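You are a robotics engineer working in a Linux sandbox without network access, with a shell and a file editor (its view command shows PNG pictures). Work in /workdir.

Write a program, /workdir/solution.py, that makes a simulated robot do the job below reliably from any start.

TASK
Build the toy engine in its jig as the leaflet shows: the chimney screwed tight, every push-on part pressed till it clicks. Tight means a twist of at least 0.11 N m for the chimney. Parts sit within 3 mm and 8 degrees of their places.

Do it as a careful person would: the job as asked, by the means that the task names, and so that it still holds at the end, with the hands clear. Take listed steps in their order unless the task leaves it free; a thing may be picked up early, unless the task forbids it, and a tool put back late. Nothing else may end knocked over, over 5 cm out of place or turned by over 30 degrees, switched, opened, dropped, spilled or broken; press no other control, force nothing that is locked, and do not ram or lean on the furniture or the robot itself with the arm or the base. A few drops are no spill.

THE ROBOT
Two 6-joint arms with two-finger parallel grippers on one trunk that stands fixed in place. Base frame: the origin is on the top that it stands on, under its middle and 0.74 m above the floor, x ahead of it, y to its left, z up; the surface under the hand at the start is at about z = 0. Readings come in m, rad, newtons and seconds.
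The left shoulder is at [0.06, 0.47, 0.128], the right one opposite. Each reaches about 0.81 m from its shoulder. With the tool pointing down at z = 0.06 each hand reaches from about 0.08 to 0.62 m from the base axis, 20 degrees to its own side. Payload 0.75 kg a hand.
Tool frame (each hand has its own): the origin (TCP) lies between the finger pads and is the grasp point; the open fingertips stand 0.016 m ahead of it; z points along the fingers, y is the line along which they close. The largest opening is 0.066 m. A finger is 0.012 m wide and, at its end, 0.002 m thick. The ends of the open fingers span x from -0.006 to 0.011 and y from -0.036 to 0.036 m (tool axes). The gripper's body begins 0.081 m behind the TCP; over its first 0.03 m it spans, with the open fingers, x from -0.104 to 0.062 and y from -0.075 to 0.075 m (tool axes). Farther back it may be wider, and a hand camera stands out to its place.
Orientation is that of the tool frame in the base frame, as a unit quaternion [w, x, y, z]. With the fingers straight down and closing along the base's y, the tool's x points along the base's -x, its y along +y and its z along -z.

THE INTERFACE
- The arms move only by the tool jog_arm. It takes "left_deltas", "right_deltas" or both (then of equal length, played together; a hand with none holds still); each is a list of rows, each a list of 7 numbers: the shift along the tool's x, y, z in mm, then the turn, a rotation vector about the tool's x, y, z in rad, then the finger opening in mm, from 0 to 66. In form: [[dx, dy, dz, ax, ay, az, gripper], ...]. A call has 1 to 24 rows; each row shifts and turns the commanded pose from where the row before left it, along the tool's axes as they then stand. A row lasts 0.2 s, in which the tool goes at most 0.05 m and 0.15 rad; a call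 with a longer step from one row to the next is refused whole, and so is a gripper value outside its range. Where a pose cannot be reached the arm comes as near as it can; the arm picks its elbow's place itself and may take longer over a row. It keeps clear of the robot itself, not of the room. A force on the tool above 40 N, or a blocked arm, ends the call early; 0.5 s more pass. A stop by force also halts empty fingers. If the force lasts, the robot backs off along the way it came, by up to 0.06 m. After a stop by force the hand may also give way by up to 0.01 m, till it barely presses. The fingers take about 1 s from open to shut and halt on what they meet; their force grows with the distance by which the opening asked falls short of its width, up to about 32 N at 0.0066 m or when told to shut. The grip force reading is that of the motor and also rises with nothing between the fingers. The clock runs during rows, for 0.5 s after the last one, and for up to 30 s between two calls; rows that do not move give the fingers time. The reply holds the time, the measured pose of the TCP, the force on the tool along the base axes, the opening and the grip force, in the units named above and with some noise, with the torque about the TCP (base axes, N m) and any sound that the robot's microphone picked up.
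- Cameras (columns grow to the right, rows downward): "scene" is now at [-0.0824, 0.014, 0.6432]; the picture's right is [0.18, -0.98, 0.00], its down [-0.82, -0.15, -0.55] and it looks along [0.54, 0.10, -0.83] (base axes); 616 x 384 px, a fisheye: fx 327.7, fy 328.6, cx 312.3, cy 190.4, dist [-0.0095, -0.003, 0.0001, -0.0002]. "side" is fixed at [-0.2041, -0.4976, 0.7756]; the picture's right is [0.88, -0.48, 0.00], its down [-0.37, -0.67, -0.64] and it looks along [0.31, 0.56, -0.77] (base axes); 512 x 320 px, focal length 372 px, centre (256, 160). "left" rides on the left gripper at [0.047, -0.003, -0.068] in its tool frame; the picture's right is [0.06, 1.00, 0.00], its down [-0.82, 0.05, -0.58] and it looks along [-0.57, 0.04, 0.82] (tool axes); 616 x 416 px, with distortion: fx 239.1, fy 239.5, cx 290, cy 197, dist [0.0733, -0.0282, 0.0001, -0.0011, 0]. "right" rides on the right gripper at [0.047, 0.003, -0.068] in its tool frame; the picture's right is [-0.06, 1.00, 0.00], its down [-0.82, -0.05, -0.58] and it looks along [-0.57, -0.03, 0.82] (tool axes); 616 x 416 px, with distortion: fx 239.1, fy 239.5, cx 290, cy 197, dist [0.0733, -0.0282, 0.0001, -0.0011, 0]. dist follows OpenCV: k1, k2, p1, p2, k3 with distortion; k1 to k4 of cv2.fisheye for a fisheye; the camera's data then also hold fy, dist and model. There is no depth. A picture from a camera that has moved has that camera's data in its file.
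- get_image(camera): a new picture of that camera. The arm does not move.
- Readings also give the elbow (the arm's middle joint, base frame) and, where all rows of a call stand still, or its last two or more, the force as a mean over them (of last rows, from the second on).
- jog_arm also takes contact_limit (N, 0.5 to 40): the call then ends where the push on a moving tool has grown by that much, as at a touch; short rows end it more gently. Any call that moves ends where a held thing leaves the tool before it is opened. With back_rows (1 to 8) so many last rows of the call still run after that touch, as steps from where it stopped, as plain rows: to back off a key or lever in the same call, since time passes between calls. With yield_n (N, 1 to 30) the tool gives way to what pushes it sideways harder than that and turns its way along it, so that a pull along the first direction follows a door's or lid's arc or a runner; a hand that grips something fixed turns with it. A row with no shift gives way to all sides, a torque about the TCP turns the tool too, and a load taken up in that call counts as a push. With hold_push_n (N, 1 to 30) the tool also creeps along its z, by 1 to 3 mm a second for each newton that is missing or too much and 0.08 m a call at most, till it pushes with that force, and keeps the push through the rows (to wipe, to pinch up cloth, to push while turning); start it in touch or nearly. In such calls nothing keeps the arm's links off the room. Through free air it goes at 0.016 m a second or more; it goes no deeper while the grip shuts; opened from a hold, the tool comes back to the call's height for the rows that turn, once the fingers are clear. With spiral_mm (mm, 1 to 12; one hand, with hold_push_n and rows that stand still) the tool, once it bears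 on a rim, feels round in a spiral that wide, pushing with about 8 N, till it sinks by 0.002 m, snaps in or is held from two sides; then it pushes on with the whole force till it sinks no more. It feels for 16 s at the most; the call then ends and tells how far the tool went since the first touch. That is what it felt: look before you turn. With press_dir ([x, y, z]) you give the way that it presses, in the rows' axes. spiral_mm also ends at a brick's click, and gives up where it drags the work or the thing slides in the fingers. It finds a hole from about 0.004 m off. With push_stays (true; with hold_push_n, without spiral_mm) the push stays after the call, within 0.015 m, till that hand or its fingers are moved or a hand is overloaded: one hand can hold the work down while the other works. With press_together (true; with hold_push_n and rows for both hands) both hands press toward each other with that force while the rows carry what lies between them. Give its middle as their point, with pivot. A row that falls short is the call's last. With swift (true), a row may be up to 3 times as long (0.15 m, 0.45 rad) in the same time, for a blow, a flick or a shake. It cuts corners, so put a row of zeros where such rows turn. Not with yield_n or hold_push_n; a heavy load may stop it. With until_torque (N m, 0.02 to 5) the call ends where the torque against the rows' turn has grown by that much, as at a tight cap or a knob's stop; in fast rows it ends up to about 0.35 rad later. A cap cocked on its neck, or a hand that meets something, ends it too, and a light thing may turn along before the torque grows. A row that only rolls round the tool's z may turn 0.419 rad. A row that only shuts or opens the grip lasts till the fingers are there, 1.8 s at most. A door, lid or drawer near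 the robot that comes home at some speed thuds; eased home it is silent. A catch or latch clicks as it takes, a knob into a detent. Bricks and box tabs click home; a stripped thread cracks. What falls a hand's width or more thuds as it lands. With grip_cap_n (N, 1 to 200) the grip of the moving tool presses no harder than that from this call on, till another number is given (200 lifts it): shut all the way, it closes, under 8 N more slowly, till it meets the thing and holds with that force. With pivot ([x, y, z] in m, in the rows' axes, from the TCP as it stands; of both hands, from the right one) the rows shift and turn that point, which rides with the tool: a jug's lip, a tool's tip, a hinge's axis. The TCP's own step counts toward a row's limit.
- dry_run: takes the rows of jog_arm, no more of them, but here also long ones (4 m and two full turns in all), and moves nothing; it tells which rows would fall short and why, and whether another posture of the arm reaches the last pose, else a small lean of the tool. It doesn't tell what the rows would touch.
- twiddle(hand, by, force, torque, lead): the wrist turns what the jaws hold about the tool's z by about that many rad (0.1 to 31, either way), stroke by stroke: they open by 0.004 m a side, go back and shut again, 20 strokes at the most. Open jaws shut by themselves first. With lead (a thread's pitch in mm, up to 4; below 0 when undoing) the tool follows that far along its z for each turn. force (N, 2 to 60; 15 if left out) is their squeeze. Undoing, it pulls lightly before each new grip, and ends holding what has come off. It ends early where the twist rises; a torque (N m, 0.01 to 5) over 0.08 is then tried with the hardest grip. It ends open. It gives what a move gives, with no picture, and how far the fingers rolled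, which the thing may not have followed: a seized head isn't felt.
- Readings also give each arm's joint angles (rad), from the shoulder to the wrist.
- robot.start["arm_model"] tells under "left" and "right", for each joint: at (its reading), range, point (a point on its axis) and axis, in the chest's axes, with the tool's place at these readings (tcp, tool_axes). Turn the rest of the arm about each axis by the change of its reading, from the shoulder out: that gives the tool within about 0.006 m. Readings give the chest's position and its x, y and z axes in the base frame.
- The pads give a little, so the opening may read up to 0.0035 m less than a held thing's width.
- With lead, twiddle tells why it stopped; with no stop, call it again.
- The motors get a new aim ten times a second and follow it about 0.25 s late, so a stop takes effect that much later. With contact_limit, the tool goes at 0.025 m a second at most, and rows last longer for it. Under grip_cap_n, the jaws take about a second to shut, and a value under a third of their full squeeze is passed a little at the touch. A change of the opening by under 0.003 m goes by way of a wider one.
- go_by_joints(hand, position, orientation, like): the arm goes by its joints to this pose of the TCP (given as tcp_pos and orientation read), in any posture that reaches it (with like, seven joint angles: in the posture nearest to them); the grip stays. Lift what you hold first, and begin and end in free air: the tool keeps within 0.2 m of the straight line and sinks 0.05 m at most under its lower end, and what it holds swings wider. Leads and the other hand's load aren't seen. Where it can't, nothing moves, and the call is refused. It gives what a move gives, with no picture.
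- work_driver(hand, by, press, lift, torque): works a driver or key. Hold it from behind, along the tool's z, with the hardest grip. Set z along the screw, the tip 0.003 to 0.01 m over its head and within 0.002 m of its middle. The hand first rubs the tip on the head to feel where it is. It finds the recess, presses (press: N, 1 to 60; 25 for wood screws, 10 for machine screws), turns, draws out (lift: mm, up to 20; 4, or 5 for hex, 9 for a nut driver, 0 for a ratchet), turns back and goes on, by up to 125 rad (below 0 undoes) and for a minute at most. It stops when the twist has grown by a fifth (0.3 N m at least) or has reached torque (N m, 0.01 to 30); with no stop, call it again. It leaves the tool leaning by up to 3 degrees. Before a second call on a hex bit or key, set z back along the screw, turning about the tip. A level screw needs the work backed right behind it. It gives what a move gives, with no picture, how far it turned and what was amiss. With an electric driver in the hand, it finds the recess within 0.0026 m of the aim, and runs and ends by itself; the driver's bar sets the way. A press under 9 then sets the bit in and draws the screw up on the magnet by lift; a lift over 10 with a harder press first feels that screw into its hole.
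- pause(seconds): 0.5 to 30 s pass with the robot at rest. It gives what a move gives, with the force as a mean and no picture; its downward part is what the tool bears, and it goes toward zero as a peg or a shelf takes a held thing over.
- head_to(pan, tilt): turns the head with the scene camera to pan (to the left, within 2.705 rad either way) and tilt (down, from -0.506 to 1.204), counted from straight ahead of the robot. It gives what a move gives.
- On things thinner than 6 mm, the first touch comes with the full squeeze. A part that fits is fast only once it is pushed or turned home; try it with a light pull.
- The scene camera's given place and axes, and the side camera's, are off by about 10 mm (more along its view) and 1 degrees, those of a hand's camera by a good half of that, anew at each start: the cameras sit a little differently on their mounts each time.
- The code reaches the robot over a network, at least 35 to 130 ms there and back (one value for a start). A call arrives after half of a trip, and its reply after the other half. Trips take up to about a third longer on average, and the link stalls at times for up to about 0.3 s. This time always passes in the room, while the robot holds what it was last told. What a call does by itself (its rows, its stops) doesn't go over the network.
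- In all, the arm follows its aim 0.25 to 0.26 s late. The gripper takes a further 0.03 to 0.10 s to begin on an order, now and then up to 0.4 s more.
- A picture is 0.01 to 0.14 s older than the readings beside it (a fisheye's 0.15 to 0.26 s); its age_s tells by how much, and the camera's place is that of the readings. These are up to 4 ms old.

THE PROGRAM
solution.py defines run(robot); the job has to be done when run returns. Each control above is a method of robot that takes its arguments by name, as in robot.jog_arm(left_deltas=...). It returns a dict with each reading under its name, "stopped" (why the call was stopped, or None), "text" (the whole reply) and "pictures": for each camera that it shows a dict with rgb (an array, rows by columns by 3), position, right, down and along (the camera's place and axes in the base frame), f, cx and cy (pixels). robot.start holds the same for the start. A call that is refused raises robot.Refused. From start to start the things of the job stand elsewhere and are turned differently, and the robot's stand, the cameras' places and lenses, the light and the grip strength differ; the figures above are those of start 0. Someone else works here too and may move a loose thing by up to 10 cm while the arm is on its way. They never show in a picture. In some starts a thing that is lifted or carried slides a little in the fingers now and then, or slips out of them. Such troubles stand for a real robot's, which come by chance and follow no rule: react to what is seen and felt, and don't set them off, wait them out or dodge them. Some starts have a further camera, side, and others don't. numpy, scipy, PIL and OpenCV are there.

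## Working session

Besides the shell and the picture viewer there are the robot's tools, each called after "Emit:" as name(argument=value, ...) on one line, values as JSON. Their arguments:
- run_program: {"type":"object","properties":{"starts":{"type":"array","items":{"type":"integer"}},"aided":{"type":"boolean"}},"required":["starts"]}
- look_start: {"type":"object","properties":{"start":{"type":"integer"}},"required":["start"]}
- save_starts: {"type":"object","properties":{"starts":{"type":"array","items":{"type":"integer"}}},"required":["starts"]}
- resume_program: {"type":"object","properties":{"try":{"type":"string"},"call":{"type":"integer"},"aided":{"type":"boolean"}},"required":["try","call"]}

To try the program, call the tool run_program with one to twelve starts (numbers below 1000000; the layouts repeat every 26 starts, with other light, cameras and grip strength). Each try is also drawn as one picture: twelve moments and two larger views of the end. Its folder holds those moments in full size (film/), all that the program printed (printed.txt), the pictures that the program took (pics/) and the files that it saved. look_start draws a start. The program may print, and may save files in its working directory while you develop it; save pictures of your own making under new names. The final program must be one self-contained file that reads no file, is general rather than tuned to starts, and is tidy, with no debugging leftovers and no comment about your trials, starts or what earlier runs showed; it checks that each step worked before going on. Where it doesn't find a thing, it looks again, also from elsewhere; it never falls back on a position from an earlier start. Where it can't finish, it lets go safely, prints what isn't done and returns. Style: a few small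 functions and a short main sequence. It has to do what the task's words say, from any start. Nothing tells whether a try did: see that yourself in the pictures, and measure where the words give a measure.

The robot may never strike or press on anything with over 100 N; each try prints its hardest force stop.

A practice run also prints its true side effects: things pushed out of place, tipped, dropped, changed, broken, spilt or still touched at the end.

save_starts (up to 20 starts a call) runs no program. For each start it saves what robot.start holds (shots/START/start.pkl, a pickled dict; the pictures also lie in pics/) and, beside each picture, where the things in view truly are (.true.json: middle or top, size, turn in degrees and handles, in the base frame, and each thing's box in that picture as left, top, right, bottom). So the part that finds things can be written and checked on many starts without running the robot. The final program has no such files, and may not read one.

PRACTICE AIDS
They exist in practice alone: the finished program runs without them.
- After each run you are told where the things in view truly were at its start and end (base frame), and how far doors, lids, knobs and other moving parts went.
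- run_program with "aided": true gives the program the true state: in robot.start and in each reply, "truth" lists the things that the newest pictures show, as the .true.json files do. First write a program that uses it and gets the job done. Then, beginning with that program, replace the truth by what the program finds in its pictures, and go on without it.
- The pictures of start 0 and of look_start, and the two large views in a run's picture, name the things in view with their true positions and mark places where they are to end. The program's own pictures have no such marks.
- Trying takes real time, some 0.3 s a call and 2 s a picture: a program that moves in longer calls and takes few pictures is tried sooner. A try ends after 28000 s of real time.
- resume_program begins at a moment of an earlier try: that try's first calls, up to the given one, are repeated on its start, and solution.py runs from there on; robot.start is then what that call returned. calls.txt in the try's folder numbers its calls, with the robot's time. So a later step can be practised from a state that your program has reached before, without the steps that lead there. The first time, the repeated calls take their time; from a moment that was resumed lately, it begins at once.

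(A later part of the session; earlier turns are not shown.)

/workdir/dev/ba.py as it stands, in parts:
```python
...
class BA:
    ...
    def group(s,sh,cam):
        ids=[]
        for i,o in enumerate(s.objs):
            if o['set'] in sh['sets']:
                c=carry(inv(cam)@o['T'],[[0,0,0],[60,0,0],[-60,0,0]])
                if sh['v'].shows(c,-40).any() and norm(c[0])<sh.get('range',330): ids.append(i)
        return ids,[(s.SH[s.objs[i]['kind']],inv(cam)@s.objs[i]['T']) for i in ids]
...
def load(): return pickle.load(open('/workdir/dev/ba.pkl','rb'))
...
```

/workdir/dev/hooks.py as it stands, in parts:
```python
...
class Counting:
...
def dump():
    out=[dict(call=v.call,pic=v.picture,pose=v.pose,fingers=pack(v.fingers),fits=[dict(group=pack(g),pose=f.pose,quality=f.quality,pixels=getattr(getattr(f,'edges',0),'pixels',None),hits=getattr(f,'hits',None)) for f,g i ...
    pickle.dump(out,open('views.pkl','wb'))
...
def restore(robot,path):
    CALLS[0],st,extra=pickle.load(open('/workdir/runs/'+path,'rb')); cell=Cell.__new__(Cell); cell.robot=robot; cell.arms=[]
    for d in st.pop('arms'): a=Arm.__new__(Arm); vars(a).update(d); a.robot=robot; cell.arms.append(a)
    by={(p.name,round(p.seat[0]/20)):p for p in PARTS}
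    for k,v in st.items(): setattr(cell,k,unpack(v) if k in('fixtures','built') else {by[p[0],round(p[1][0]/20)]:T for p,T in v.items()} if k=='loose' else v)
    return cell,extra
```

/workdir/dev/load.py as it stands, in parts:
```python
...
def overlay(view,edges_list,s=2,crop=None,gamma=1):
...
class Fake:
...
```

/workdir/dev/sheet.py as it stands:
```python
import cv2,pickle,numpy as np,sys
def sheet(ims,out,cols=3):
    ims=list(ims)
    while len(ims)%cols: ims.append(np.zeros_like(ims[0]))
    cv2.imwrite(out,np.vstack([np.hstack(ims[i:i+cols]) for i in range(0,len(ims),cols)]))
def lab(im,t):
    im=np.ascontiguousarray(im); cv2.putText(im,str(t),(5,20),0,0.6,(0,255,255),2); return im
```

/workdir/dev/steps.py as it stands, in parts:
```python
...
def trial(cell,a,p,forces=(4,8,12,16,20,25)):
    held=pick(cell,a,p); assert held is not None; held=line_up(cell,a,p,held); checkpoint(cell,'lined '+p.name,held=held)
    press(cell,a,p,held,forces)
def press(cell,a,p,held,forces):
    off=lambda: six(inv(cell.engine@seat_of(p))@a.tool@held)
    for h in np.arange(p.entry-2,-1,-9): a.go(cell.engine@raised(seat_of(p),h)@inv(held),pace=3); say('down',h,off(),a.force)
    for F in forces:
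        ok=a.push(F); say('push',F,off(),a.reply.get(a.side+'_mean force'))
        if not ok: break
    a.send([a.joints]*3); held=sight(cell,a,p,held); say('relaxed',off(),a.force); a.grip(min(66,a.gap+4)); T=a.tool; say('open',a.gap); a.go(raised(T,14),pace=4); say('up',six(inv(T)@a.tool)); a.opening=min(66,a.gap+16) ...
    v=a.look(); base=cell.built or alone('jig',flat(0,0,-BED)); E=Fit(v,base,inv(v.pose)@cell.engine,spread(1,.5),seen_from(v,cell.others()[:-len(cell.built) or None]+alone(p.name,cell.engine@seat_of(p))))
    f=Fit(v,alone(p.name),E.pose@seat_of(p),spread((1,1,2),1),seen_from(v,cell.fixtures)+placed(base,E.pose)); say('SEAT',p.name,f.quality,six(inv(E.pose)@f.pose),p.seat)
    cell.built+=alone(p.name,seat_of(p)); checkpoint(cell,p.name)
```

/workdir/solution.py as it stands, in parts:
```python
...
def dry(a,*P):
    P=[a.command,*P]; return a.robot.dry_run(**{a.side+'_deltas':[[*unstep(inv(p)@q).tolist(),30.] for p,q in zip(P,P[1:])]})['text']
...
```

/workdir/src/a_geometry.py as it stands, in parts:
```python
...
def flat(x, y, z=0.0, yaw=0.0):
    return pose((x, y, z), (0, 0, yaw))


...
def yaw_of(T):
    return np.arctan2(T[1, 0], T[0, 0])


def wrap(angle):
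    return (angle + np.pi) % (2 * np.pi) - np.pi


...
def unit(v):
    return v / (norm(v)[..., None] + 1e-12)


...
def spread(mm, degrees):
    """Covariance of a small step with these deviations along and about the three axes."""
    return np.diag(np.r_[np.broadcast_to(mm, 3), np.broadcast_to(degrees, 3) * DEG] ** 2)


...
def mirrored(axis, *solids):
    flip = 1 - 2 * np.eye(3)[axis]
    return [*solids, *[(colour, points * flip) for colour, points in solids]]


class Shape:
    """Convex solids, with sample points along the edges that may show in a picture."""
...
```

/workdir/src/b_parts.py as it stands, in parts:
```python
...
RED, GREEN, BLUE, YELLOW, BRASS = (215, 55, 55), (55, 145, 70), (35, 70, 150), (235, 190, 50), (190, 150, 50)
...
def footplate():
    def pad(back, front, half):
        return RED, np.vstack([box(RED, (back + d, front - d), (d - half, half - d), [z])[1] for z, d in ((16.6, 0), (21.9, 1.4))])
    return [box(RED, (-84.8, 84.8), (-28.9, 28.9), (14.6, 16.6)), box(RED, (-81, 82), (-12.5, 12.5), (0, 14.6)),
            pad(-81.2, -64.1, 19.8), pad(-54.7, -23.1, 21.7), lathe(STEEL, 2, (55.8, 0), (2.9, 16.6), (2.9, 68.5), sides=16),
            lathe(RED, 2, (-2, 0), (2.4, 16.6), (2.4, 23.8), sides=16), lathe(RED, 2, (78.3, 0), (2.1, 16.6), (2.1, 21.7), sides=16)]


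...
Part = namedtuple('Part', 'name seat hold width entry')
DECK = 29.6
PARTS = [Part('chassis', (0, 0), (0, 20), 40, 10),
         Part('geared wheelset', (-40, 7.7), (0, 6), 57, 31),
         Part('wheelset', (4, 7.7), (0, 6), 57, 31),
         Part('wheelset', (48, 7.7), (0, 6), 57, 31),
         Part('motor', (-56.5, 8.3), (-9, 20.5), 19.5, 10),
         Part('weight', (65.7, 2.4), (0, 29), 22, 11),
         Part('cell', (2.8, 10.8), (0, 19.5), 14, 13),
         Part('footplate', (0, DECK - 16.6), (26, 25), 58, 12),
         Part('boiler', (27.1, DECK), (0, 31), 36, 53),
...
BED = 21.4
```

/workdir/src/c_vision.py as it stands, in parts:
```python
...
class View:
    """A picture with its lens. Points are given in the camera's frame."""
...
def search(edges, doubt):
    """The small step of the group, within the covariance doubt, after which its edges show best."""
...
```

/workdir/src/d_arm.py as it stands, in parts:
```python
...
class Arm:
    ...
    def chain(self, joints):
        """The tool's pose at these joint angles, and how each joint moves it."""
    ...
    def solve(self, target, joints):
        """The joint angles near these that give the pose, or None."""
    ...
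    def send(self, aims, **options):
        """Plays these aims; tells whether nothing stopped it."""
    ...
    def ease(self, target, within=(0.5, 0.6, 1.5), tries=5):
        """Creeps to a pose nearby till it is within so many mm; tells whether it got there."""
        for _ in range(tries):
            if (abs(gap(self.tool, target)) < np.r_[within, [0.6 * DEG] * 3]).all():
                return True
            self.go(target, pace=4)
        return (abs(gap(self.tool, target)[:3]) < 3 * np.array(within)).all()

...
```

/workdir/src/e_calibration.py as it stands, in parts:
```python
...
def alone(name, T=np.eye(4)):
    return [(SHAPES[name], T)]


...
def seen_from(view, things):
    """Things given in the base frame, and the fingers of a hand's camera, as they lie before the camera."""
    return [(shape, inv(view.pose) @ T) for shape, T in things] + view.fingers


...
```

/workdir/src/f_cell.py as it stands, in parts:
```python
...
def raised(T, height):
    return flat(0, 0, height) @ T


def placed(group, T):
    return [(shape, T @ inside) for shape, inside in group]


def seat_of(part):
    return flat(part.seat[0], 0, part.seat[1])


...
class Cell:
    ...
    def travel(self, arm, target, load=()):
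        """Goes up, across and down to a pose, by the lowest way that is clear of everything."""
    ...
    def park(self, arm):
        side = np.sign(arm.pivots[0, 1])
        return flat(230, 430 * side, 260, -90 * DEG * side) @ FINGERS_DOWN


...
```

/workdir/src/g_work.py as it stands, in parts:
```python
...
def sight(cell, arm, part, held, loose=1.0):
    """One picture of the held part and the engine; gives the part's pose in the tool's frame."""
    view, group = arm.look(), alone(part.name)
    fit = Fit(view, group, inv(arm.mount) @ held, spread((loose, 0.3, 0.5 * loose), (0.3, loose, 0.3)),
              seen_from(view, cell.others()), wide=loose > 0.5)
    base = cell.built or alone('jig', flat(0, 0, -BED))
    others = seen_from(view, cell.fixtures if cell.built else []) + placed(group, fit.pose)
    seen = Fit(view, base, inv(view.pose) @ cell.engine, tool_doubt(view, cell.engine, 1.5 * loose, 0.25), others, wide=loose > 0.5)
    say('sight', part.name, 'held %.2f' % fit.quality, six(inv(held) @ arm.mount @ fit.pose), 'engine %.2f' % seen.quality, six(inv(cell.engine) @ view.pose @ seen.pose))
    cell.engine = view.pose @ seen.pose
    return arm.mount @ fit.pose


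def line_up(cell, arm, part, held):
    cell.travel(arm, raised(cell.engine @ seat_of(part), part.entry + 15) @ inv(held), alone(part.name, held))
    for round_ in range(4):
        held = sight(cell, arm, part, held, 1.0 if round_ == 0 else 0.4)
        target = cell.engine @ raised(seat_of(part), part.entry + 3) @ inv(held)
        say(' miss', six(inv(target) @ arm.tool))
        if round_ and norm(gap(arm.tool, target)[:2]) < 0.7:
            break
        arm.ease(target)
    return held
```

View /workdir/pics/t.png

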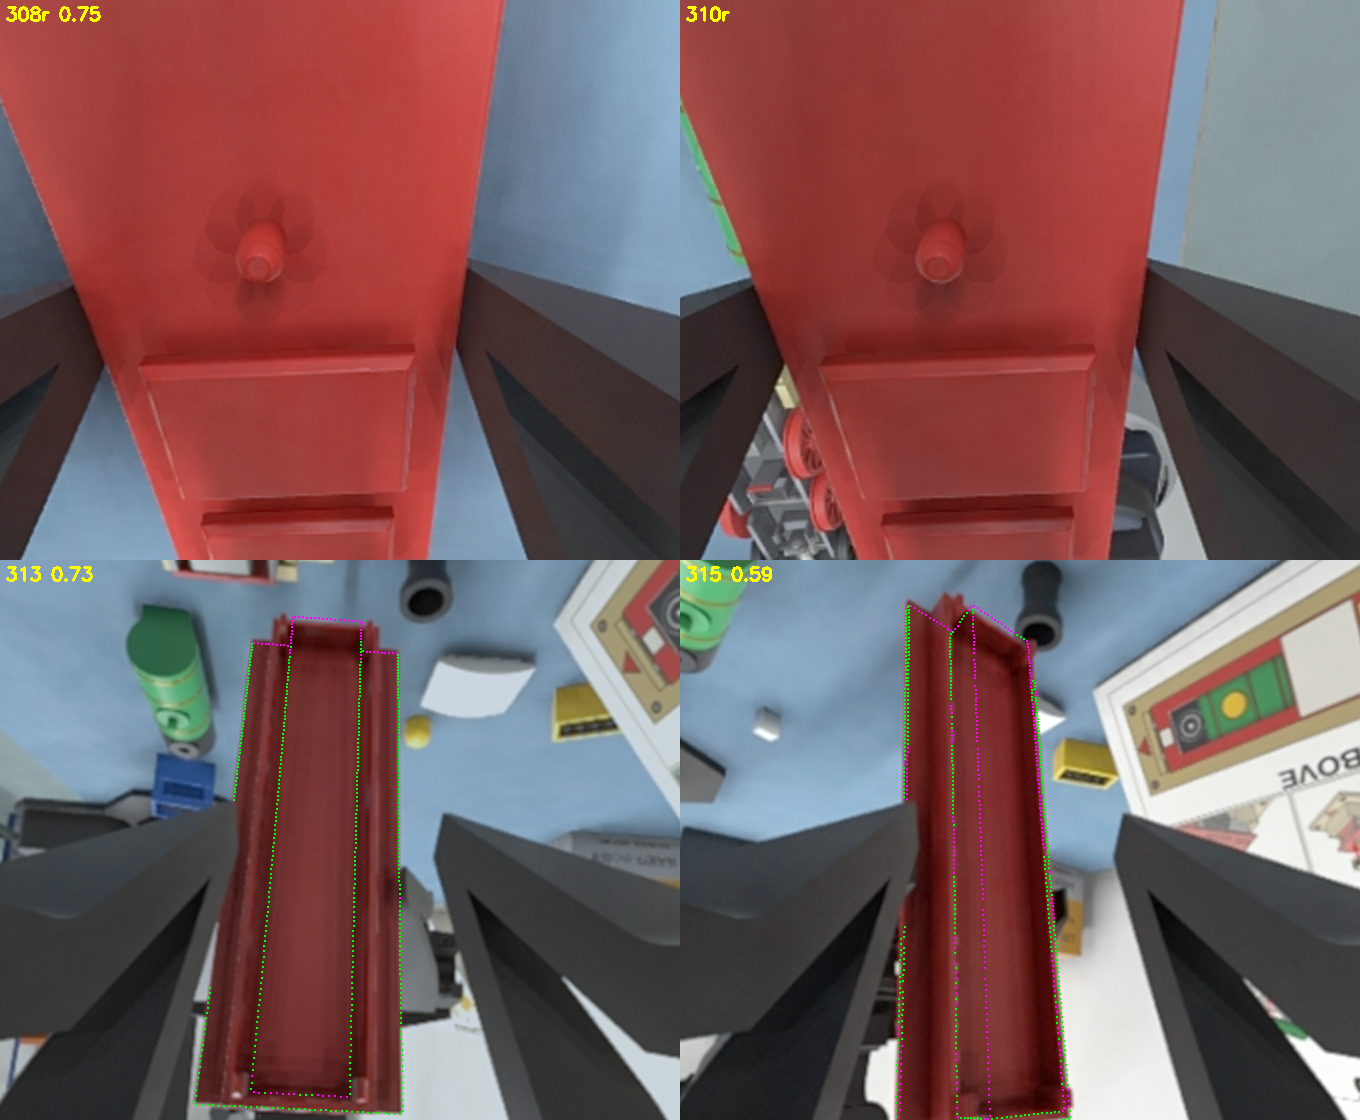

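```bash
cd /workdir && cat > dev/t3.py <<'E'
exec(open('/workdir/dev/load.py').read())
import re
d=pickle.load(open('runs/021_start0/dry.pkl','rb'))
for (a,b),t in d:
    m=re.search(r'row (\d) \(row \d: ([^;]*); short by ([\d.]+) m and ([\d.]+)',t)
    u=unit(a[:3,3]-b[:3,3]); c=b[:2,3]-30*u[:2]
    rel=wrap(yaw_of(a@FINGERS_DOWN)-np.arctan2(u[1],u[0]))/DEG
    print(np.round(c), 'az %d'%round(np.arctan2(u[1],u[0])/DEG),'rel %d'%round(rel),'z',a[2,3],'pitch',round(np.arcsin(-(a@FINGERS_DOWN)[2,0])/DEG), (m.group(1),m.group(2)[-12:],30+1000*float(m.group(3)),m.group(4)) if m else t[:60])
E
python dev/t3.py
```

```text
[ 60. 470.] az -45 rel 0 z 20.0 pitch 0 ('2', "robot's body", 141.0, '0.0')
[ 60. 470.] az -45 rel 0 z 80.0 pitch 0 ('2', "robot's body", 127.0, '0.0')
[ 60. 470.] az -45 rel 0 z 20.0 pitch 25 ('2', "robot's body", 124.0, '0.0')
[ 60. 470.] az -45 rel 0 z 20.0 pitch -25 ('2', "robot's body", 210.0, '0.0')
[ 60. 470.] az -45 rel -45 z 20.0 pitch 0 ('2', "robot's body", 169.0, '0.0')
[ 60. 470.] az -45 rel -45 z 80.0 pitch 0 ('2', "robot's body", 148.0, '0.0')
[ 60. 470.] az -45 rel -45 z 20.0 pitch 25 ('2', "robot's body", 145.0, '0.0')
[ 60. 470.] az -45 rel -45 z 20.0 pitch -25 ('2', "robot's body", 200.0, '0.0')
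[ 60. 470.] az -45 rel -90 z 20.0 pitch 0 ('2', "robot's body", 165.0, '0.0')
[ 60. 470.] az -45 rel -90 z 80.0 pitch 0 ('2', "robot's body", 148.0, '0.0')
[ 60. 470.] az -45 rel -90 z 20.0 pitch 25 ('2', "robot's body", 176.0, '0.0')
[ 60. 470.] az -45 rel -90 z 20.0 pitch -25 ('2', "robot's body", 182.0, '0.0')
[ 60. 470.] az -45 rel -135 z 20.0 pitch 0 ('2', "robot's body", 170.0, '0.0')
[ 60. 470.] az -45 rel -135 z 80.0 pitch 0 ('2', "robot's body", 144.0, '0.0')
[ 60. 470.] az -45 rel -135 z 20.0 pitch 25 ('2', "robot's body", 202.0, '0.0')
[ 60. 470.] az -45 rel -135 z 20.0 pitch -25 ('2', "robot's body", 149.0, '0.0')
[ 60. 470.] az -45 rel 90 z 20.0 pitch 0 ('2', "robot's body", 165.0, '0.0')
[ 60. 470.] az -45 rel 90 z 80.0 pitch 0 ('2', "robot's body", 148.0, '0.0')
[ 60. 470.] az -45 rel 90 z 20.0 pitch 25 ('2', "robot's body", 182.0, '0.0')
[ 60. 470.] az -45 rel 90 z 20.0 pitch -25 ('2', "robot's body", 173.0, '0.0')
[ 60. 470.] az -90 rel 0 z 20.0 pitch 0 ('2', "robot's body", 141.0, '0.0')
[ 60. 470.] az -90 rel 0 z 80.0 pitch 0 ('2', "robot's body", 128.0, '0.0')
[ 60. 470.] az -90 rel 0 z 20.0 pitch 25 ('2', "robot's body", 121.0, '0.0')
[ 60. 470.] az -90 rel 0 z 20.0 pitch -25 ('2', "robot's body", 205.0, '0.0')
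[ 60. 470.] az -90 rel -45 z 20.0 pitch 0 ('2', "robot's body", 167.0, '0.0')
[ 60. 470.] az -90 rel -45 z 80.0 pitch 0 ('2', "robot's body", 147.0, '0.0')
[ 60. 470.] az -90 rel -45 z 20.0 pitch 25 ('2', "robot's body", 148.0, '0.0')
[ 60. 470.] az -90 rel -45 z 20.0 pitch -25 ('2', "robot's body", 201.0, '0.0')
[ 60. 470.] az -90 rel -90 z 20.0 pitch 0 ('2', "robot's body", 162.0, '0.0')
[ 60. 470.] az -90 rel -90 z 80.0 pitch 0 ('2', "robot's body", 144.0, '0.0')
[ 60. 470.] az -90 rel -90 z 20.0 pitch 25 ('2', "robot's body", 185.0, '0.0')
[ 60. 470.] az -90 rel -90 z 20.0 pitch -25 ('2', "robot's body", 173.0, '0.0')
[ 60. 470.] az -90 rel -135 z 20.0 pitch 0 ('2', "robot's body", 156.0, '0.0')
[ 60. 470.] az -90 rel -135 z 80.0 pitch 0 ('2', "robot's body", 133.0, '0.0')
[ 60. 470.] az -90 rel -135 z 20.0 pitch 25 ('2', "robot's body", 195.0, '0.0')
[ 60. 470.] az -90 rel -135 z 20.0 pitch -25 ('2', "robot's body", 136.0, '0.0')
[ 60. 470.] az -90 rel 90 z 20.0 pitch 0 ('2', "robot's body", 162.0, '0.0')
[ 60. 470.] az -90 rel 90 z 80.0 pitch 0 ('2', "robot's body", 145.0, '0.0')
[ 60. 470.] az -90 rel 90 z 20.0 pitch 25 ('2', "robot's body", 174.0, '0.0')
[ 60. 470.] az -90 rel 90 z 20.0 pitch -25 ('2', "robot's body", 186.0, '0.0')
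[0. 0.] az 90 rel -180 z 20.0 pitch 0 ('2', "robot's body", 133.0, '0.0')
[0. 0.] az 90 rel -180 z 80.0 pitch 0 ('2', "robot's body", 124.0, '0.0')
[0. 0.] az 90 rel -180 z 20.0 pitch 25 ('2', "robot's body", 185.0, '0.0')
[0. 0.] az 90 rel -180 z 20.0 pitch -25 ('2', "robot's body", 72.0, '0.0')
[0. 0.] az 90 rel 135 z 20.0 pitch 0 ('2', "robot's body", 91.0, '0.0')
[0. 0.] az 90 rel 135 z 80.0 pitch 0 ('2', "robot's body", 98.0, '0.0')
[0. 0.] az 90 rel 135 z 20.0 pitch 25 ('2', "robot's body", 119.0, '0.0')
[0. 0.] az 90 rel 135 z 20.0 pitch -25 ('2', "robot's body", 79.0, '0.0')
[0. 0.] az 90 rel 90 z 20.0 pitch 0 ('2', "robot's body", 98.0, '0.0')
[0. 0.] az 90 rel 90 z 80.0 pitch 0 ('2', "robot's body", 94.0, '0.0')
[0. 0.] az 90 rel 90 z 20.0 pitch 25 ('2', "robot's body", 98.0, '0.0')
[0. 0.] az 90 rel 90 z 20.0 pitch -25 ('2', "robot's body", 98.0, '0.0')
[0. 0.] az 90 rel 45 z 20.0 pitch 0 ('2', "robot's body", 89.0, '0.0')
[0. 0.] az 90 rel 45 z 80.0 pitch 0 ('2', "robot's body", 79.0, '0.0')
[0. 0.] az 90 rel 45 z 20.0 pitch 25 ('2', "robot's body", 80.0, '0.0')
[0. 0.] az 90 rel 45 z 20.0 pitch -25 ('2', "robot's body", 114.0, '0.0')
```

```bash
cd /workdir && python dev/show.py 021 313r,315r 5 215,375,20,130 2 && cp pics/t.png pics/t1.png && python dev/show.py 021 313r,315r 5 215,375,220,330 2 && python -c "
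import cv2,numpy as np
a=np.vstack([cv2.imread('/workdir/pics/t1.png'),cv2.imread('/workdir/pics/t.png')]); a=(255*(a/255.)**.6).astype('uint8'); cv2.imwrite('/workdir/pics/t.png',a)"
```

```text
(no output)
```

View /workdir/pics/t.png

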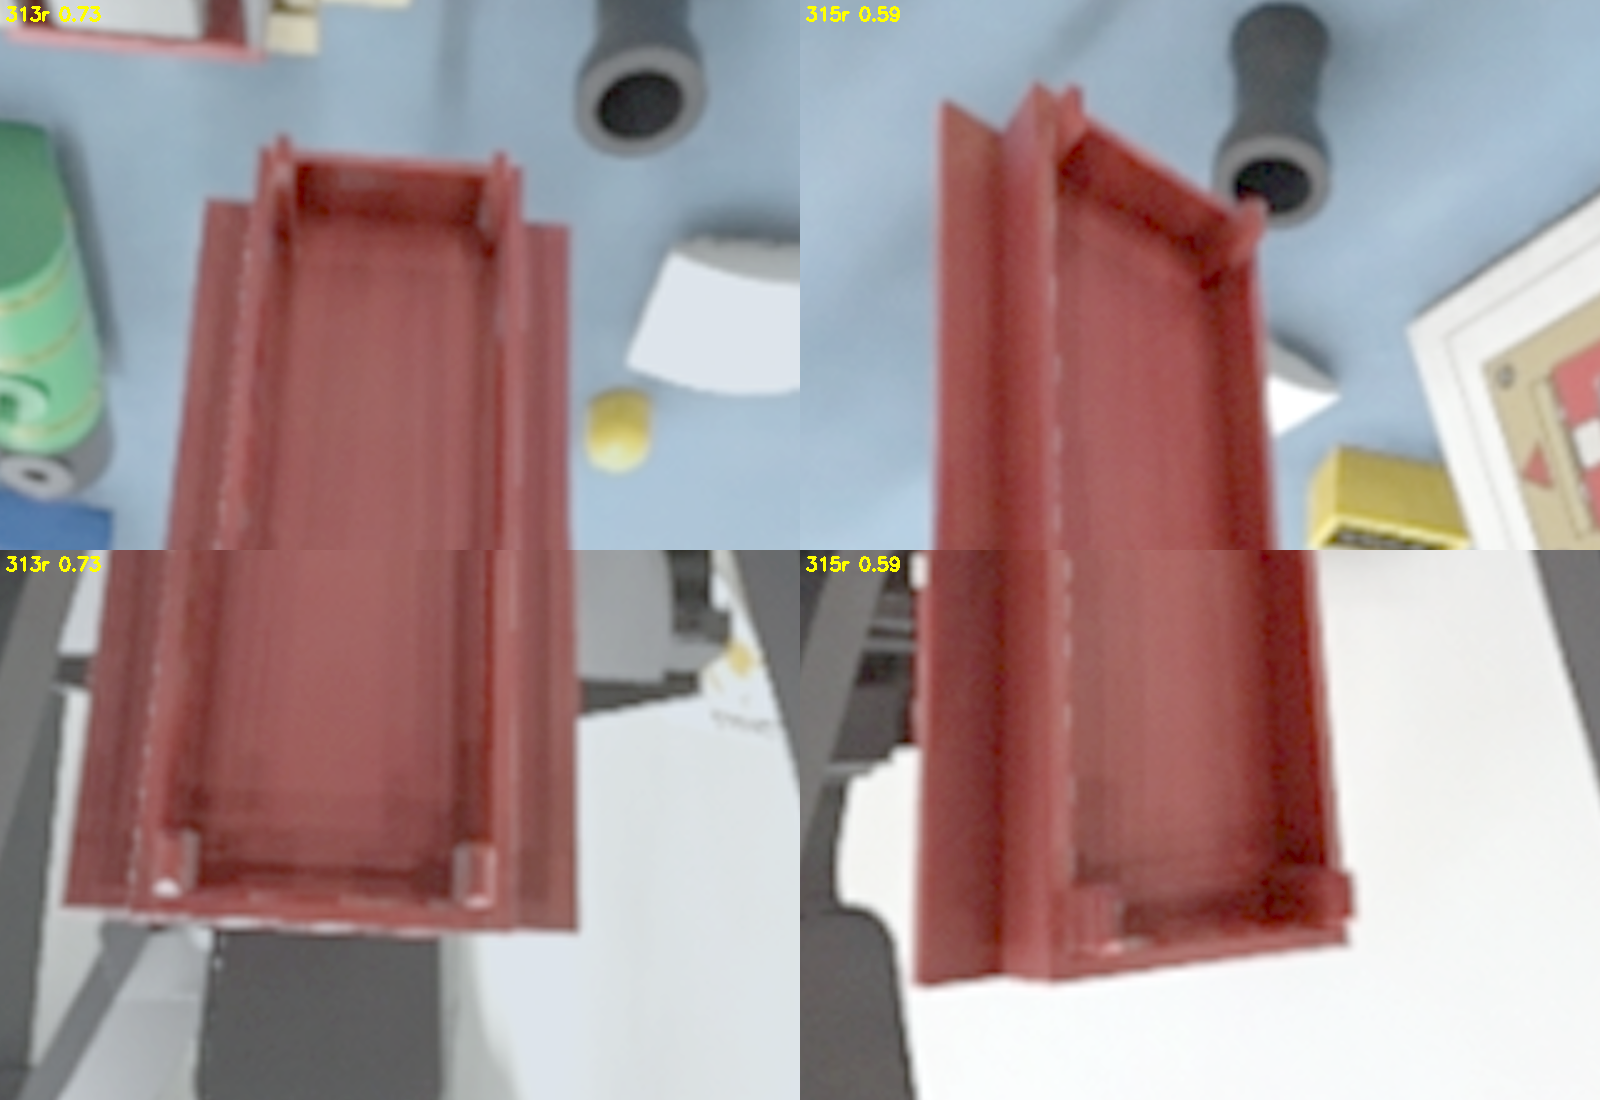

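```bash
cd /workdir && cat > dev/t3.py <<'E'
exec(open('/workdir/dev/load.py').read())
V=pickle.load(open('runs/021_start0/views.pkl','rb'))
def fp(z0,hw,py=17.2):
    return [box(RED, (-84.8, 84.8), (-28.9, 28.9), (14.6, 16.6)), *mirrored(1,box(RED,(-84.8,84.8),(hw-2.4,hw),(z0,14.6))),*mirrored(0,box(RED,(82.4,84.8),(-hw+2.4,hw-2.4),(z0,14.6)),*mirrored(1,box(RED,(76,82),(py-4,py),(0,14.6))))]
ims=[]
for z0 in (2,3,4,5,6,7):
  for hw in (20,):
    S=Shape(fp(z0,hw)); o=[]
    for v in V:
        if v['call'] in (313,315):
            w=View(v['pic']); f=Fit(w,[(S,np.eye(4))],v['fits'][0]['pose'],spread(2,1),[(SHAPES[n],T) for n,T in v['fingers']]); o.append(f.quality)
            if z0==4: ims.append(overlay(w,[f.edges],5,(215,375,20,130),.6))
    print(z0,hw,np.round(o,3))
sheet(ims,'pics/t.png',2)
E
python dev/t3.py
```

```text
2 20 [0.74 0.52]
3 20 [0.75 0.58]
4 20 [0.8  0.63]
5 20 [0.78 0.66]
6 20 [0.74 0.65]
7 20 [0.69 0.57]
```

View /workdir/pics/t.png

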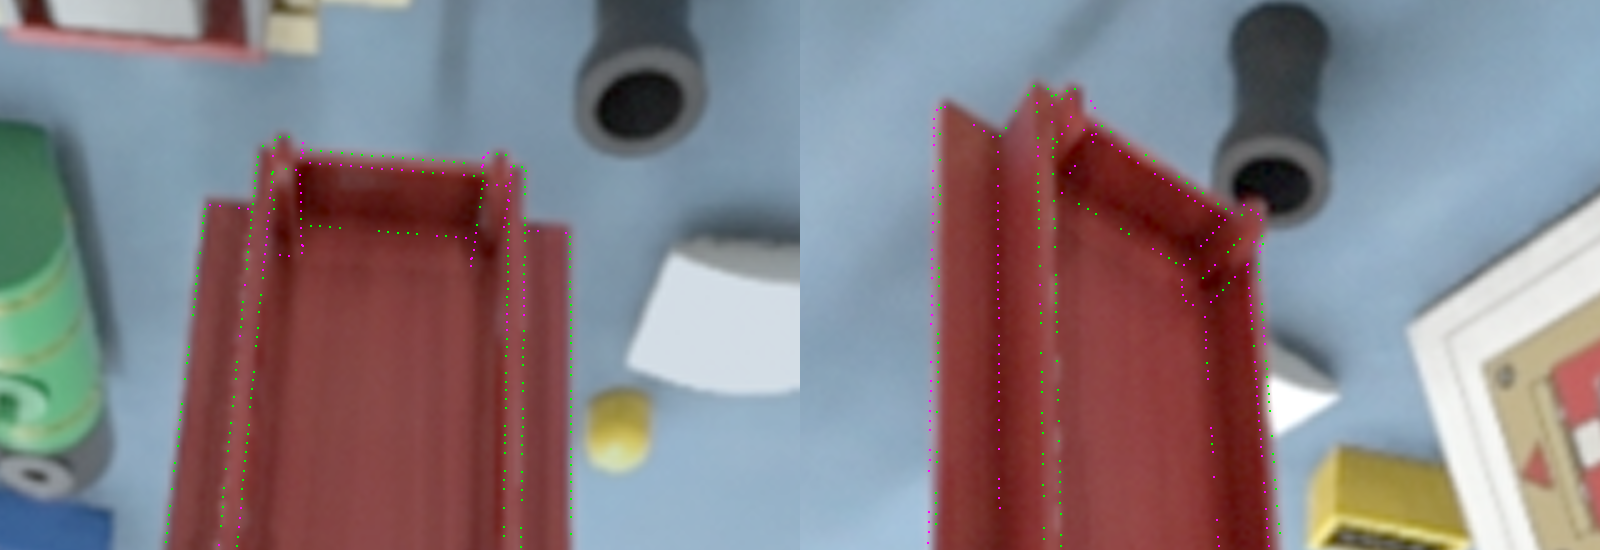

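```bash
cd /workdir && python - <<'E'
import re
s=open('src/b_parts.py').read()
s=s.replace("box(RED, (-81, 82), (-12.5, 12.5), (0, 14.6)),","box(RED, (-84.8, 84.8), (-20, 20), (4.5, 14.6)),\n            *mirrored(0, *mirrored(1, box(RED, (77, 82), (14, 17), (0, 4.5)))),")
s=s.replace("DECK = 29.6","DECK = 32").replace("(26, 25), 58, 12)","(-18, 27), 58, 7)")
open('src/b_parts.py','w').write(s)
s=open('src/g_work.py').read()
s=s.replace("""    base = cell.built or alone('jig', flat(0, 0, -BED))
    others = seen_from(view, cell.fixtures if cell.built else []) + placed(group, fit.pose)
""","""    base = cell.built + alone('jig', flat(0, 0, -BED))
    others = view.fingers + placed(group, fit.pose)
""")
s=s.replace("'engine %.2f' % seen.quality,","'engine %.2f' % seen.quality, seen.count, np.sqrt(np.diag(seen.doubt))[:3],")
s=s.replace("""def line_up(cell, arm, part, held):
""","""def line_up(cell, arm, part, held):
    if part.name == 'footplate':
        cell.travel(arm, cell.engine @ seat_of(part) @ flat(0, 60, 40) @ inv(held), alone(part.name, held))
        for y in (45, 28):
            arm.go(cell.engine @ seat_of(part) @ flat(0, y, 18) @ inv(held), pace=6)
            held = sight(cell, arm, part, held)
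        arm.go(cell.engine @ seat_of(part) @ flat(0, 0, 18) @ inv(held), pace=4)
        return held
""")
open('src/g_work.py','w').write(s)
E
cat > solution.py <<'E'
for f in ('load','hooks','steps'): exec(open('/workdir/dev/%s.py'%f).read())
def run(robot):
    robot=Counting(robot)
    try: main(robot)
    finally: dump()
def main(robot):
    cell,x=restore(robot,'020_start0/ck_242.pkl'); L,R=cell.arms
    L.go(raised(L.tool,60),cell.park(L))
    trial(cell,R,PARTS[7])
E
```

```text
(no output)
```

Emit:
resume_program(try="020_start0", call=242, aided=true)

```text
start 0: the program ran to its end; ended at 395 s after 29 calls; force stops 0; side effects: none; picture: runs/022_start0/film.png
truly, at the start (base frame, m): engine chassis middle [0.041, 0.218, 0.012], turned -92.0 degrees; geared wheelset middle [0.14, 0.26, 0.026], turned -90.0 degrees; plain wheelset middle [0.14, 0.312, 0.026], turned -90.0 degrees; plain wheelset middle [0.14, 0.208, 0.026], turned -90.0 degrees; engine motor middle [0.243, 0.106, 0.008], turned -106.0 degrees; ballast weight middle [0.251, 0.272, 0.011], turned -56.0 degrees; green boiler middle [0.116, -0.173, 0.025], turned -94.0 degrees; green cell middle [0.153, 0.377, 0.007], turned -119.0 degrees; red footplate middle [0.033, -0.177, 0.035], turned -93.0 degrees; chimney middle [0.247, -0.082, 0.015], turned -101.0 degrees; yellow dome middle [0.275, -0.217, 0.009], turned -60.0 degrees; headlamp middle [0.171, -0.298, 0.009], turned -109.0 degrees; blue cab middle [0.084, -0.314, 0.022], turned -106.0 degrees; cab roof middle [0.297, -0.164, 0.007], turned -91.0 degrees; coal bunker middle [0.376, -0.173, 0.012], turned -68.0 degrees; engine leaflet middle [0.413, 0.096, 0.133], turned -89.0 degrees
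truly, at the end (base frame, m): engine chassis middle [0.164, 0.026, 0.034], turned -90.0 degrees; geared wheelset middle [0.163, 0.059, 0.03], turned -90.0 degrees; plain wheelset middle [0.163, 0.015, 0.03], turned -90.0 degrees; plain wheelset middle [0.163, -0.028, 0.03], turned -90.0 degrees; engine motor middle [0.165, 0.076, 0.038], turned -90.0 degrees; ballast weight middle [0.165, -0.047, 0.036], turned -90.0 degrees; green boiler middle [0.116, -0.173, 0.025], turned -94.0 degrees; green cell middle [0.153, 0.377, 0.007], turned -119.0 degrees; red footplate middle [0.164, 0.019, 0.076], turned -90.0 degrees; chimney middle [0.247, -0.082, 0.015], turned -101.0 degrees; yellow dome middle [0.275, -0.217, 0.009], turned -60.0 degrees; headlamp middle [0.171, -0.298, 0.009], turned -109.0 degrees; blue cab middle [0.084, -0.314, 0.022], turned -106.0 degrees; cab roof middle [0.297, -0.164, 0.007], turned -91.0 degrees; coal bunker middle [0.376, -0.173, 0.012], turned -68.0 degrees; engine leaflet middle [0.413, 0.096, 0.133], turned -89.0 degrees
```

```bash
cd /workdir && cat runs/022*/log.txt
```

```text
[252] gripped 56.8 [ 0.69  0.11  0.54 -0.1   0.29 -0.17] [ 0.34  0.31  0.91  0.31 -0.05  0.02]
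[255] sight footplate held 0.46 [-0.63  0.14  0.09 -0.01  0.54 -0.06] engine 0.64 261 [0.11 0.2  0.32] [-0.3  -1.42 -0.04 -0.05  0.   -0.  ]
[257] sight footplate held 0.47 [-0.06  0.05 -0.07  0.01  0.05  0.03] engine 0.67 210 [0.17 0.24 0.59] [-0.2  -0.24 -0.54  0.02 -0.   -0.01]
[258] CHECKPOINT lined footplate
[259] down 5 [-1.97 -1.3   9.44  0.04  0.83  0.16] [-1.2 -2.2  1.3]
[260] push 4 [-0.61 -1.99  7.32 -0.13  0.67  0.16] [0.76, 5.82, 7.47]
[261] push 8 [ 0.1  -3.37  6.52 -0.05  0.43  0.64] [0.81, 7.83, 13.52]
[262] push 12 [ 0.1  -3.27  5.82 -0.05  0.43  0.64] [0.92, 4.98, 16.18]
[263] push 16 [ 0.22 -3.06  5.26 -0.21  0.6   0.63] [1.36, 6.17, 18.96]
[264] push 20 [ 0.62 -2.17  4.36 -0.21  0.6   0.63] [2.26, 8.88, 23.5]
[265] push 25 [ 0.54 -1.96  3.19 -0.21  0.76  0.62] [2.08, 8.46, 29.35]
[267] sight footplate held 0.66 [-0.17 -0.76 -0.65 -0.02 -1.1  -0.28] engine 0.00 0 [1.57 1.57 1.5 ] [ 0. -0.  0.  0. -0.  0.]
[267] relaxed [ 0.26 -2.61  3.06 -0.39 -0.33  0.35] [-1.3 -3.3  0.2]
[268] open 60.8
[269] up [ 1.47  0.66 -6.17 -0.19  0.64  0.05]
[271] SEAT footplate 0.75 [-0.4  -2.38 18.45 -0.04 -0.51  0.3 ] (0, 15.399999999999999)
[271] CHECKPOINT footplate
```

```bash
cd /workdir && cat > solution.py <<'E'
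for f in ('load','hooks','steps'): exec(open('/workdir/dev/%s.py'%f).read())
def run(robot):
    robot=Counting(robot)
    try: main(robot)
    finally: dump()
def main(robot):
    cell,x=restore(robot,'020_start0/ck_242.pkl'); L,R=cell.arms
    rng=np.random.default_rng(0); send=Arm.send; D=[]
    for a,sgn in ((L,-1),(R,1)):
        T0=flat(165,20,150,sgn*90*DEG)@FINGERS_DOWN; a.go(T0)
        for k in range(12):
            th=(0,0.022,0.04)[k%3]
            def s2(self,aims,**o):
                if th: aims=list(aims[:-2])+[aims[-1]+th*np.eye(6)[5],aims[-1],aims[-1]]
                return send(self,aims,**o)
            Arm.send=send; T=flat(*rng.uniform(-4,4,2))@T0; a.go(raised(T,14),pace=6); Arm.send=s2; E=[]
            for h in (11,8,6,4,2,0):
                a.go(raised(T,h),pace=4); E.append(gap(raised(T,h),a.tool)); D.append((a.side,th,h,E[-1],a.joints,a.aim,a.trail))
            E=np.array(E); say(a.side,th,'x',E[:,0].round(1),'y',E[:,1].round(1),'z',E[:,2].round(1),(E[-1,3:]/DEG).round(1))
        Arm.send=send; a.go(raised(a.tool,60),cell.park(a))
    pickle.dump(D,open('D.pkl','wb'))
E
```

```text
(no output)
```

Emit:
resume_program(try="020_start0", call=242)

```text
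start 0: the program ran to its end; ended at 588 s after 172 calls; force stops 0; side effects: none; picture: runs/023_start0/film.png
truly, at the start (base frame, m): engine chassis middle [0.041, 0.218, 0.012], turned -92.0 degrees; geared wheelset middle [0.14, 0.26, 0.026], turned -90.0 degrees; plain wheelset middle [0.14, 0.312, 0.026], turned -90.0 degrees; plain wheelset middle [0.14, 0.208, 0.026], turned -90.0 degrees; engine motor middle [0.243, 0.106, 0.008], turned -106.0 degrees; ballast weight middle [0.251, 0.272, 0.011], turned -56.0 degrees; green boiler middle [0.116, -0.173, 0.025], turned -94.0 degrees; green cell middle [0.153, 0.377, 0.007], turned -119.0 degrees; red footplate middle [0.033, -0.177, 0.035], turned -93.0 degrees; chimney middle [0.247, -0.082, 0.015], turned -101.0 degrees; yellow dome middle [0.275, -0.217, 0.009], turned -60.0 degrees; headlamp middle [0.171, -0.298, 0.009], turned -109.0 degrees; blue cab middle [0.084, -0.314, 0.022], turned -106.0 degrees; cab roof middle [0.297, -0.164, 0.007], turned -91.0 degrees; coal bunker middle [0.376, -0.173, 0.012], turned -68.0 degrees; engine leaflet middle [0.413, 0.096, 0.133], turned -89.0 degrees
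truly, at the end (base frame, m): engine chassis middle [0.165, 0.026, 0.034], turned -90.0 degrees; geared wheelset middle [0.164, 0.059, 0.03], turned -90.0 degrees; plain wheelset middle [0.165, 0.016, 0.03], turned -90.0 degrees; plain wheelset middle [0.164, -0.028, 0.03], turned -90.0 degrees; engine motor middle [0.165, 0.077, 0.038], turned -90.0 degrees; ballast weight middle [0.165, -0.047, 0.036], turned -90.0 degrees; green boiler middle [0.116, -0.173, 0.025], turned -94.0 degrees; green cell middle [0.153, 0.377, 0.007], turned -119.0 degrees; red footplate middle [0.033, -0.177, 0.035], turned -93.0 degrees; chimney middle [0.247, -0.082, 0.015], turned -101.0 degrees; yellow dome middle [0.275, -0.217, 0.009], turned -60.0 degrees; headlamp middle [0.171, -0.298, 0.009], turned -109.0 degrees; blue cab middle [0.084, -0.314, 0.022], turned -106.0 degrees; cab roof middle [0.297, -0.164, 0.007], turned -91.0 degrees; coal bunker middle [0.376, -0.173, 0.012], turned -68.0 degrees; label feeder middle [0.196, -0.72, 0.038], turned -90.0 degrees
```

```bash
cd /workdir && sort -k2,3 runs/023*/log.txt | cut -d' ' -f2-
```

```text
left 0 x [ 0.4  0.3  0.5 -0.6 -0.2 -0.5] y [-0.4 -0.8 -0.4 -0.2 -0.4  0.8] z [ 4.5  2.2  0.2 -1.5 -0.6 -0.3] [ 0.3  0.3 -0. ]
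left 0 x [ 0.8 -0.8 -0.7 -0.3  1.   1. ] y [-0.8 -0.1  0.6  0.  -0.2 -0.3] z [-0.1  0.  -1.5 -0.8  0.4  2.1] [-0.2 -0.1 -0.2]
left 0 x [-0.7 -0.9  0.   0.1 -0.1  0.3] y [-0.3  1.2  0.3  0.3  0.4 -0.5] z [ 1.4 -2.5 -0.3  0.3  0.7  0.7] [-0.  -0.1 -0. ]
left 0 x [-0.5 -0.1  1.1  0.4  0.5  0.4] y [-1.4  0.6  0.5  0.1 -0.1 -0. ] z [ 0.7 -0.8 -0.4  1.9 -0.7  1. ] [-0.1  0.  -0. ]
left 0.02 x [-0.1  0.3  0.5  0.1  0.3 -0.8] y [-0.1  0.3 -0.5  0.4  0.5  0.8] z [-1.7  0.8  1.6 -0.7 -0.3 -0. ] [ 0.4 -0.1 -0.4]
left 0.02 x [-0.2  0.4 -1.4 -0.8  0.7  0.3] y [-0.6  0.3 -0.   0.4 -0.4  0.4] z [ 1.6 -0.6 -0.4 -1.1  0.9  1.1] [-0.  -0.1 -0.1]
left 0.02 x [ 0.2  0.   0.1  0.2 -0.1 -0.4] y [-0.2 -0.1 -0.4 -0.5  0.6  0.2] z [ 0.6 -0.   1.8  1.2 -1.  -0.5] [-0.   0.1  0.3]
left 0.02 x [-1.6  0.6  0.4  0.4  0.3 -0.5] y [-1.1 -0.1  0.3 -0.2  0.1  0.1] z [ 1.3  1.  -0.7 -1.2 -0.9  0.8] [-0.1  0.2 -0.3]
left 0.04 x [-0.8  0.8 -0.1 -0.1  0.3 -0.2] y [-1.   0.6  0.1 -0.2 -0.5  0.5] z [ 0.2 -0.5  0.3  0.9  0.9  0.4] [-0.  -0.1  0. ]
left 0.04 x [-0.6  0.5  0.4 -0.7  0.1  0.6] y [-0.7 -0.   0.4  0.3 -0.8  0.4] z [ 0.5  0.6 -1.8 -0.9  0.6 -0.1] [ 0.1 -0.1 -0. ]
left 0.04 x [ 1.3 -0.3  0.4  0.1  0.2  0.1] y [ 0.6  0.1 -0.7  0.6 -0.2  0.7] z [ 0.9  1.9  1.3 -0.7  0.   0.1] [ 0.1 -0.1 -0. ]
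left 0.04 x [0.2 0.1 0.2 0.1 0.2 0.3] y [-0.8  0.5 -0.4  0.7 -0.3 -0.3] z [ 0.4 -0.2  1.6  0.6  0.6  0.4] [-0.1  0.   0. ]
right 0 x [-0.3 -0.3  0.2 -0.2 -0.4  0.2] y [-0.8 -0.   0.4  0.3 -0.1  0.5] z [-1.8 -1.   0.2  1.   0.6 -1.1] [ 0.2 -0.2 -0.3]
right 0 x [-0.5  0.4  0.3  0.4 -1.1 -0.2] y [ 0.6 -0.1 -0.3  0.2 -0.1 -0.8] z [ 0.4  0.1  0.9  2.7  0.6 -2.5] [ 0.  -0.2 -0. ]
right 0 x [ 0.2 -0.3  0.1  0.2 -0.3  0. ] y [ 0.2  0.4 -0.2  0.1 -0.2  0.1] z [ 1.   1.6  0.7 -1.9 -0.7  0.2] [-0.   0.1  0.3]
right 0 x [ 0.  -0.1  0.8  0.6  0.3 -1.5] y [-0.1 -0.   0.2 -0.1 -0.8 -0.4] z [ 3.3  3.5  3.6  3.   0.8 -0.1] [ 0.1  0.4 -0.1]
right 0.02 x [ 0.9  0.5  0.2 -0.2  1.1  0.6] y [-0.3 -0.5 -0.4  0.4 -0.1  0.2] z [ 0.5  0.4  0.8 -2.4  0.4  0.6] [-0.1 -0.2 -0.1]
right 0.02 x [-1.1 -0.3  0.7  0.5  0.2  0.6] y [ 0.7  0.5 -0.7 -0.6 -0.4  0.3] z [ 0.1  1.1  3.7  5.9  4.1 -0.8] [-0.   0.1  0.2]
right 0.02 x [ 0.7 -0.1  0.6 -0.4 -0.3  0.1] y [ 0.1  0.1 -0.3  0.3 -0.2 -0.3] z [ 0.2  0.2 -1.5  0.5 -0.5 -0.4] [-0.  -0.1  0.4]
right 0.02 x [ 0.7 -0.2  0.1  0.1 -0.2 -0.2] y [-0.3  0.2 -0.4  0.2 -0.8  1. ] z [-0.7  1.9 -0.5 -2.   0.2  1.4] [0.3 0.1 0.1]
right 0.04 x [-0.6  0.4 -0.4 -0.3 -0.3 -0.4] y [ 0.4  0.3  0.2  0.4 -0.1 -0.1] z [ 0.8  0.9 -2.7 -2.2 -1.6 -1.3] [0.1 0.1 0.2]
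right 0.04 x [ 0.2 -0.4  0.1  0.4  0.1  0.3] y [ 0.6  0.1  0.3 -0.3 -0.8  0.5] z [ 0.6  1.7  0.9  0.8 -1.7 -1.4] [ 0.  -0.  -0.3]
right 0.04 x [-1.1 -0.7  0.1  1.   0.4 -0. ] y [ 0.5  0.4 -0.4 -0.1 -0.1  0.9] z [ 1.6  2.4  0.5 -1.9 -2.7 -4.7] [-0.2  0.2 -0.3]
right 0.04 x [-0.4 -0.3  1.   0.3 -0.  -0.1] y [-0.6  0.4 -0.2 -1.1 -0.2 -0. ] z [1.9 3.5 2.3 0.3 0.7 2.3] [ 0.3  0.  -0.3]
```

```bash
cd /workdir && cat > dev/t3.py <<'E'
exec(open('/workdir/dev/load.py').read())
D=pickle.load(open('runs/023_start0/D.pkl','rb')); st=pickle.load(open('shots/0/start.pkl','rb'))
for side in ('left','right'):
    a=Arm(Fake(st),side); d=[x for x in D if x[0]==side]
    e=np.array([np.linalg.solve(a.chain(x[4])[1],x[3]) for x in d]).reshape(12,6,6)*1000
    print(side,'rms',np.sqrt((e[:,2:]**2).mean((0,1))),'mean',e[:,2:].mean((0,1)),'rho',(e[:,2:]*e[:,1:-1]).mean((0,1))/(e[:,1:-1]**2).mean((0,1)),'trail',d[-1][6]*1000)
    for k in range(3): print('  jiggle',k,np.sqrt((e[k::3,2:]**2).mean((0,1))))
    print(a.chain(d[0][4])[1][:3].round(0), (d[5][4]-d[0][4])*1000)
E
python dev/t3.py
```

```text
left rms [0.88 1.42 2.8  1.98 2.76 2.93] mean [-0.12 -0.22 -0.05 -0.22  0.21 -0.33] rho [ 0.11  0.13 -0.03  0.07 -0.08 -0.41] trail [ 2.26 11.76  5.01  1.09  2.31  1.25]
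  jiggle 0 [1.1  1.66 2.84 1.77 3.38 1.99]
  jiggle 1 [0.87 1.48 3.04 2.26 2.93 4.01]
  jiggle 2 [0.6  1.04 2.48 1.87 1.65 2.4 ]
[[-457.    7.  -45. -195.  -40.    0.]
 [-109.  -34.  217.  -40.  196.    0.]
 [  -0. -470. -302.  -13.   -3.    0.]] [ -0.12  10.85  36.04   3.76 -32.91  -0.8 ]
right rms [0.79 4.27 4.72 2.37 4.58 3.86] mean [-0.17 -0.87  1.12 -0.15 -1.   -0.  ] rho [ 0.38  0.5  -0.17 -0.08 -0.37 -0.32] trail [2.27 7.41 7.1  1.26 2.46 1.25]
  jiggle 0 [1.06 2.75 5.27 2.7  4.75 3.38]
  jiggle 1 [0.71 5.07 4.29 2.29 4.09 4.02]
  jiggle 2 [0.48 4.62 4.53 2.07 4.86 4.14]
[[-496.    6.  -40. -196.  -39.    0.]
 [ 105.   27. -197.   39. -196.   -0.]
 [   0. -507. -304.   -5.   -4.    0.]] [ -0.01  -1.11  36.02  -1.29 -43.73   3.88]
```

```bash
cd /workdir && python - <<'E'
s=open('dev/steps.py').read()
s=s.replace("""    for h in np.arange(p.entry-2,-1,-9): a.go(cell.engine@raised(seat_of(p),h)@inv(held),pace=3); say('down',h,off(),a.force)
""","""    to=lambda h: cell.engine@raised(seat_of(p),h)@inv(held)
    for h in (p.entry+5,p.entry+2.5): a.go(to(h),pace=4)
    a.ease(to(p.entry),(.5,.5,1.5)); say('eased',off()); keep=a.sag,a.trail
    for h in [p.entry-2.5,*np.arange(p.entry-5,-1,-7)]: a.go(to(h),pace=3); a.sag,a.trail=keep; say('down',h,off(),a.force)
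""")
s=s.replace("base=cell.built or alone('jig',flat(0,0,-BED)); E=Fit(v,base,inv(v.pose)@cell.engine,spread(1,.5),seen_from(v,cell.others()[:-len(cell.built) or None]+alone(p.name,cell.engine@seat_of(p))))","base=cell.built+alone('jig',flat(0,0,-BED)); E=Fit(v,base,inv(v.pose)@cell.engine,spread(1,.5),seen_from(v,alone(p.name,cell.engine@seat_of(p))))")
open('dev/steps.py','w').write(s)
E
cat > solution.py <<'E'
for f in ('load','hooks','steps'): exec(open('/workdir/dev/%s.py'%f).read())
def run(robot):
    robot=Counting(robot)
    try: main(robot)
    finally: dump()
def main(robot):
    cell,x=restore(robot,'022_start0/ck_258.pkl'); L,R=cell.arms
    press(cell,R,PARTS[7],x['held'],(4,8,12,16,20,25))
E
```

```text
(no output)
```

Emit:
resume_program(try="022_start0", call=258)

```text
start 0: the program ran to its end; ended at 404 s after 20 calls; force stops 0; side effects: none; picture: runs/024_start0/film.png
truly, at the start (base frame, m): engine chassis middle [0.041, 0.218, 0.012], turned -92.0 degrees; geared wheelset middle [0.14, 0.26, 0.026], turned -90.0 degrees; plain wheelset middle [0.14, 0.312, 0.026], turned -90.0 degrees; plain wheelset middle [0.14, 0.208, 0.026], turned -90.0 degrees; engine motor middle [0.243, 0.106, 0.008], turned -106.0 degrees; ballast weight middle [0.251, 0.272, 0.011], turned -56.0 degrees; green boiler middle [0.116, -0.173, 0.025], turned -94.0 degrees; green cell middle [0.153, 0.377, 0.007], turned -119.0 degrees; red footplate middle [0.033, -0.177, 0.035], turned -93.0 degrees; chimney middle [0.247, -0.082, 0.015], turned -101.0 degrees; yellow dome middle [0.275, -0.217, 0.009], turned -60.0 degrees; headlamp middle [0.171, -0.298, 0.009], turned -109.0 degrees; blue cab middle [0.084, -0.314, 0.022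], turned -106.0 degrees; cab roof middle [0.297, -0.164, 0.007], turned -91.0 degrees; coal bunker middle [0.376, -0.173, 0.012], turned -68.0 degrees; engine leaflet middle [0.413, 0.096, 0.133], turned -89.0 degrees
truly, at the end (base frame, m): engine chassis middle [0.165, 0.027, 0.034], turned -90.0 degrees; geared wheelset middle [0.165, 0.06, 0.03], turned -90.0 degrees; plain wheelset middle [0.165, 0.017, 0.03], turned -90.0 degrees; plain wheelset middle [0.164, -0.027, 0.03], turned -90.0 degrees; engine motor middle [0.165, 0.077, 0.038], turned -90.0 degrees; ballast weight middle [0.165, -0.046, 0.036], turned -90.0 degrees; green boiler middle [0.116, -0.173, 0.025], turned -94.0 degrees; green cell middle [0.153, 0.377, 0.007], turned -119.0 degrees; red footplate middle [0.165, 0.021, 0.072], turned -90.0 degrees; chimney middle [0.247, -0.082, 0.015], turned -101.0 degrees; yellow dome middle [0.275, -0.217, 0.009], turned -60.0 degrees; headlamp middle [0.171, -0.298, 0.009], turned -109.0 degrees; blue cab middle [0.084, -0.314, 0.022], turned -106.0 degrees; cab roof middle [0.297, -0.164, 0.007], turned -91.0 degrees; coal bunker middle [0.376, -0.173, 0.012], turned -68.0 degrees; engine leaflet middle [0.413, 0.096, 0.133], turned -89.0 degrees
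```

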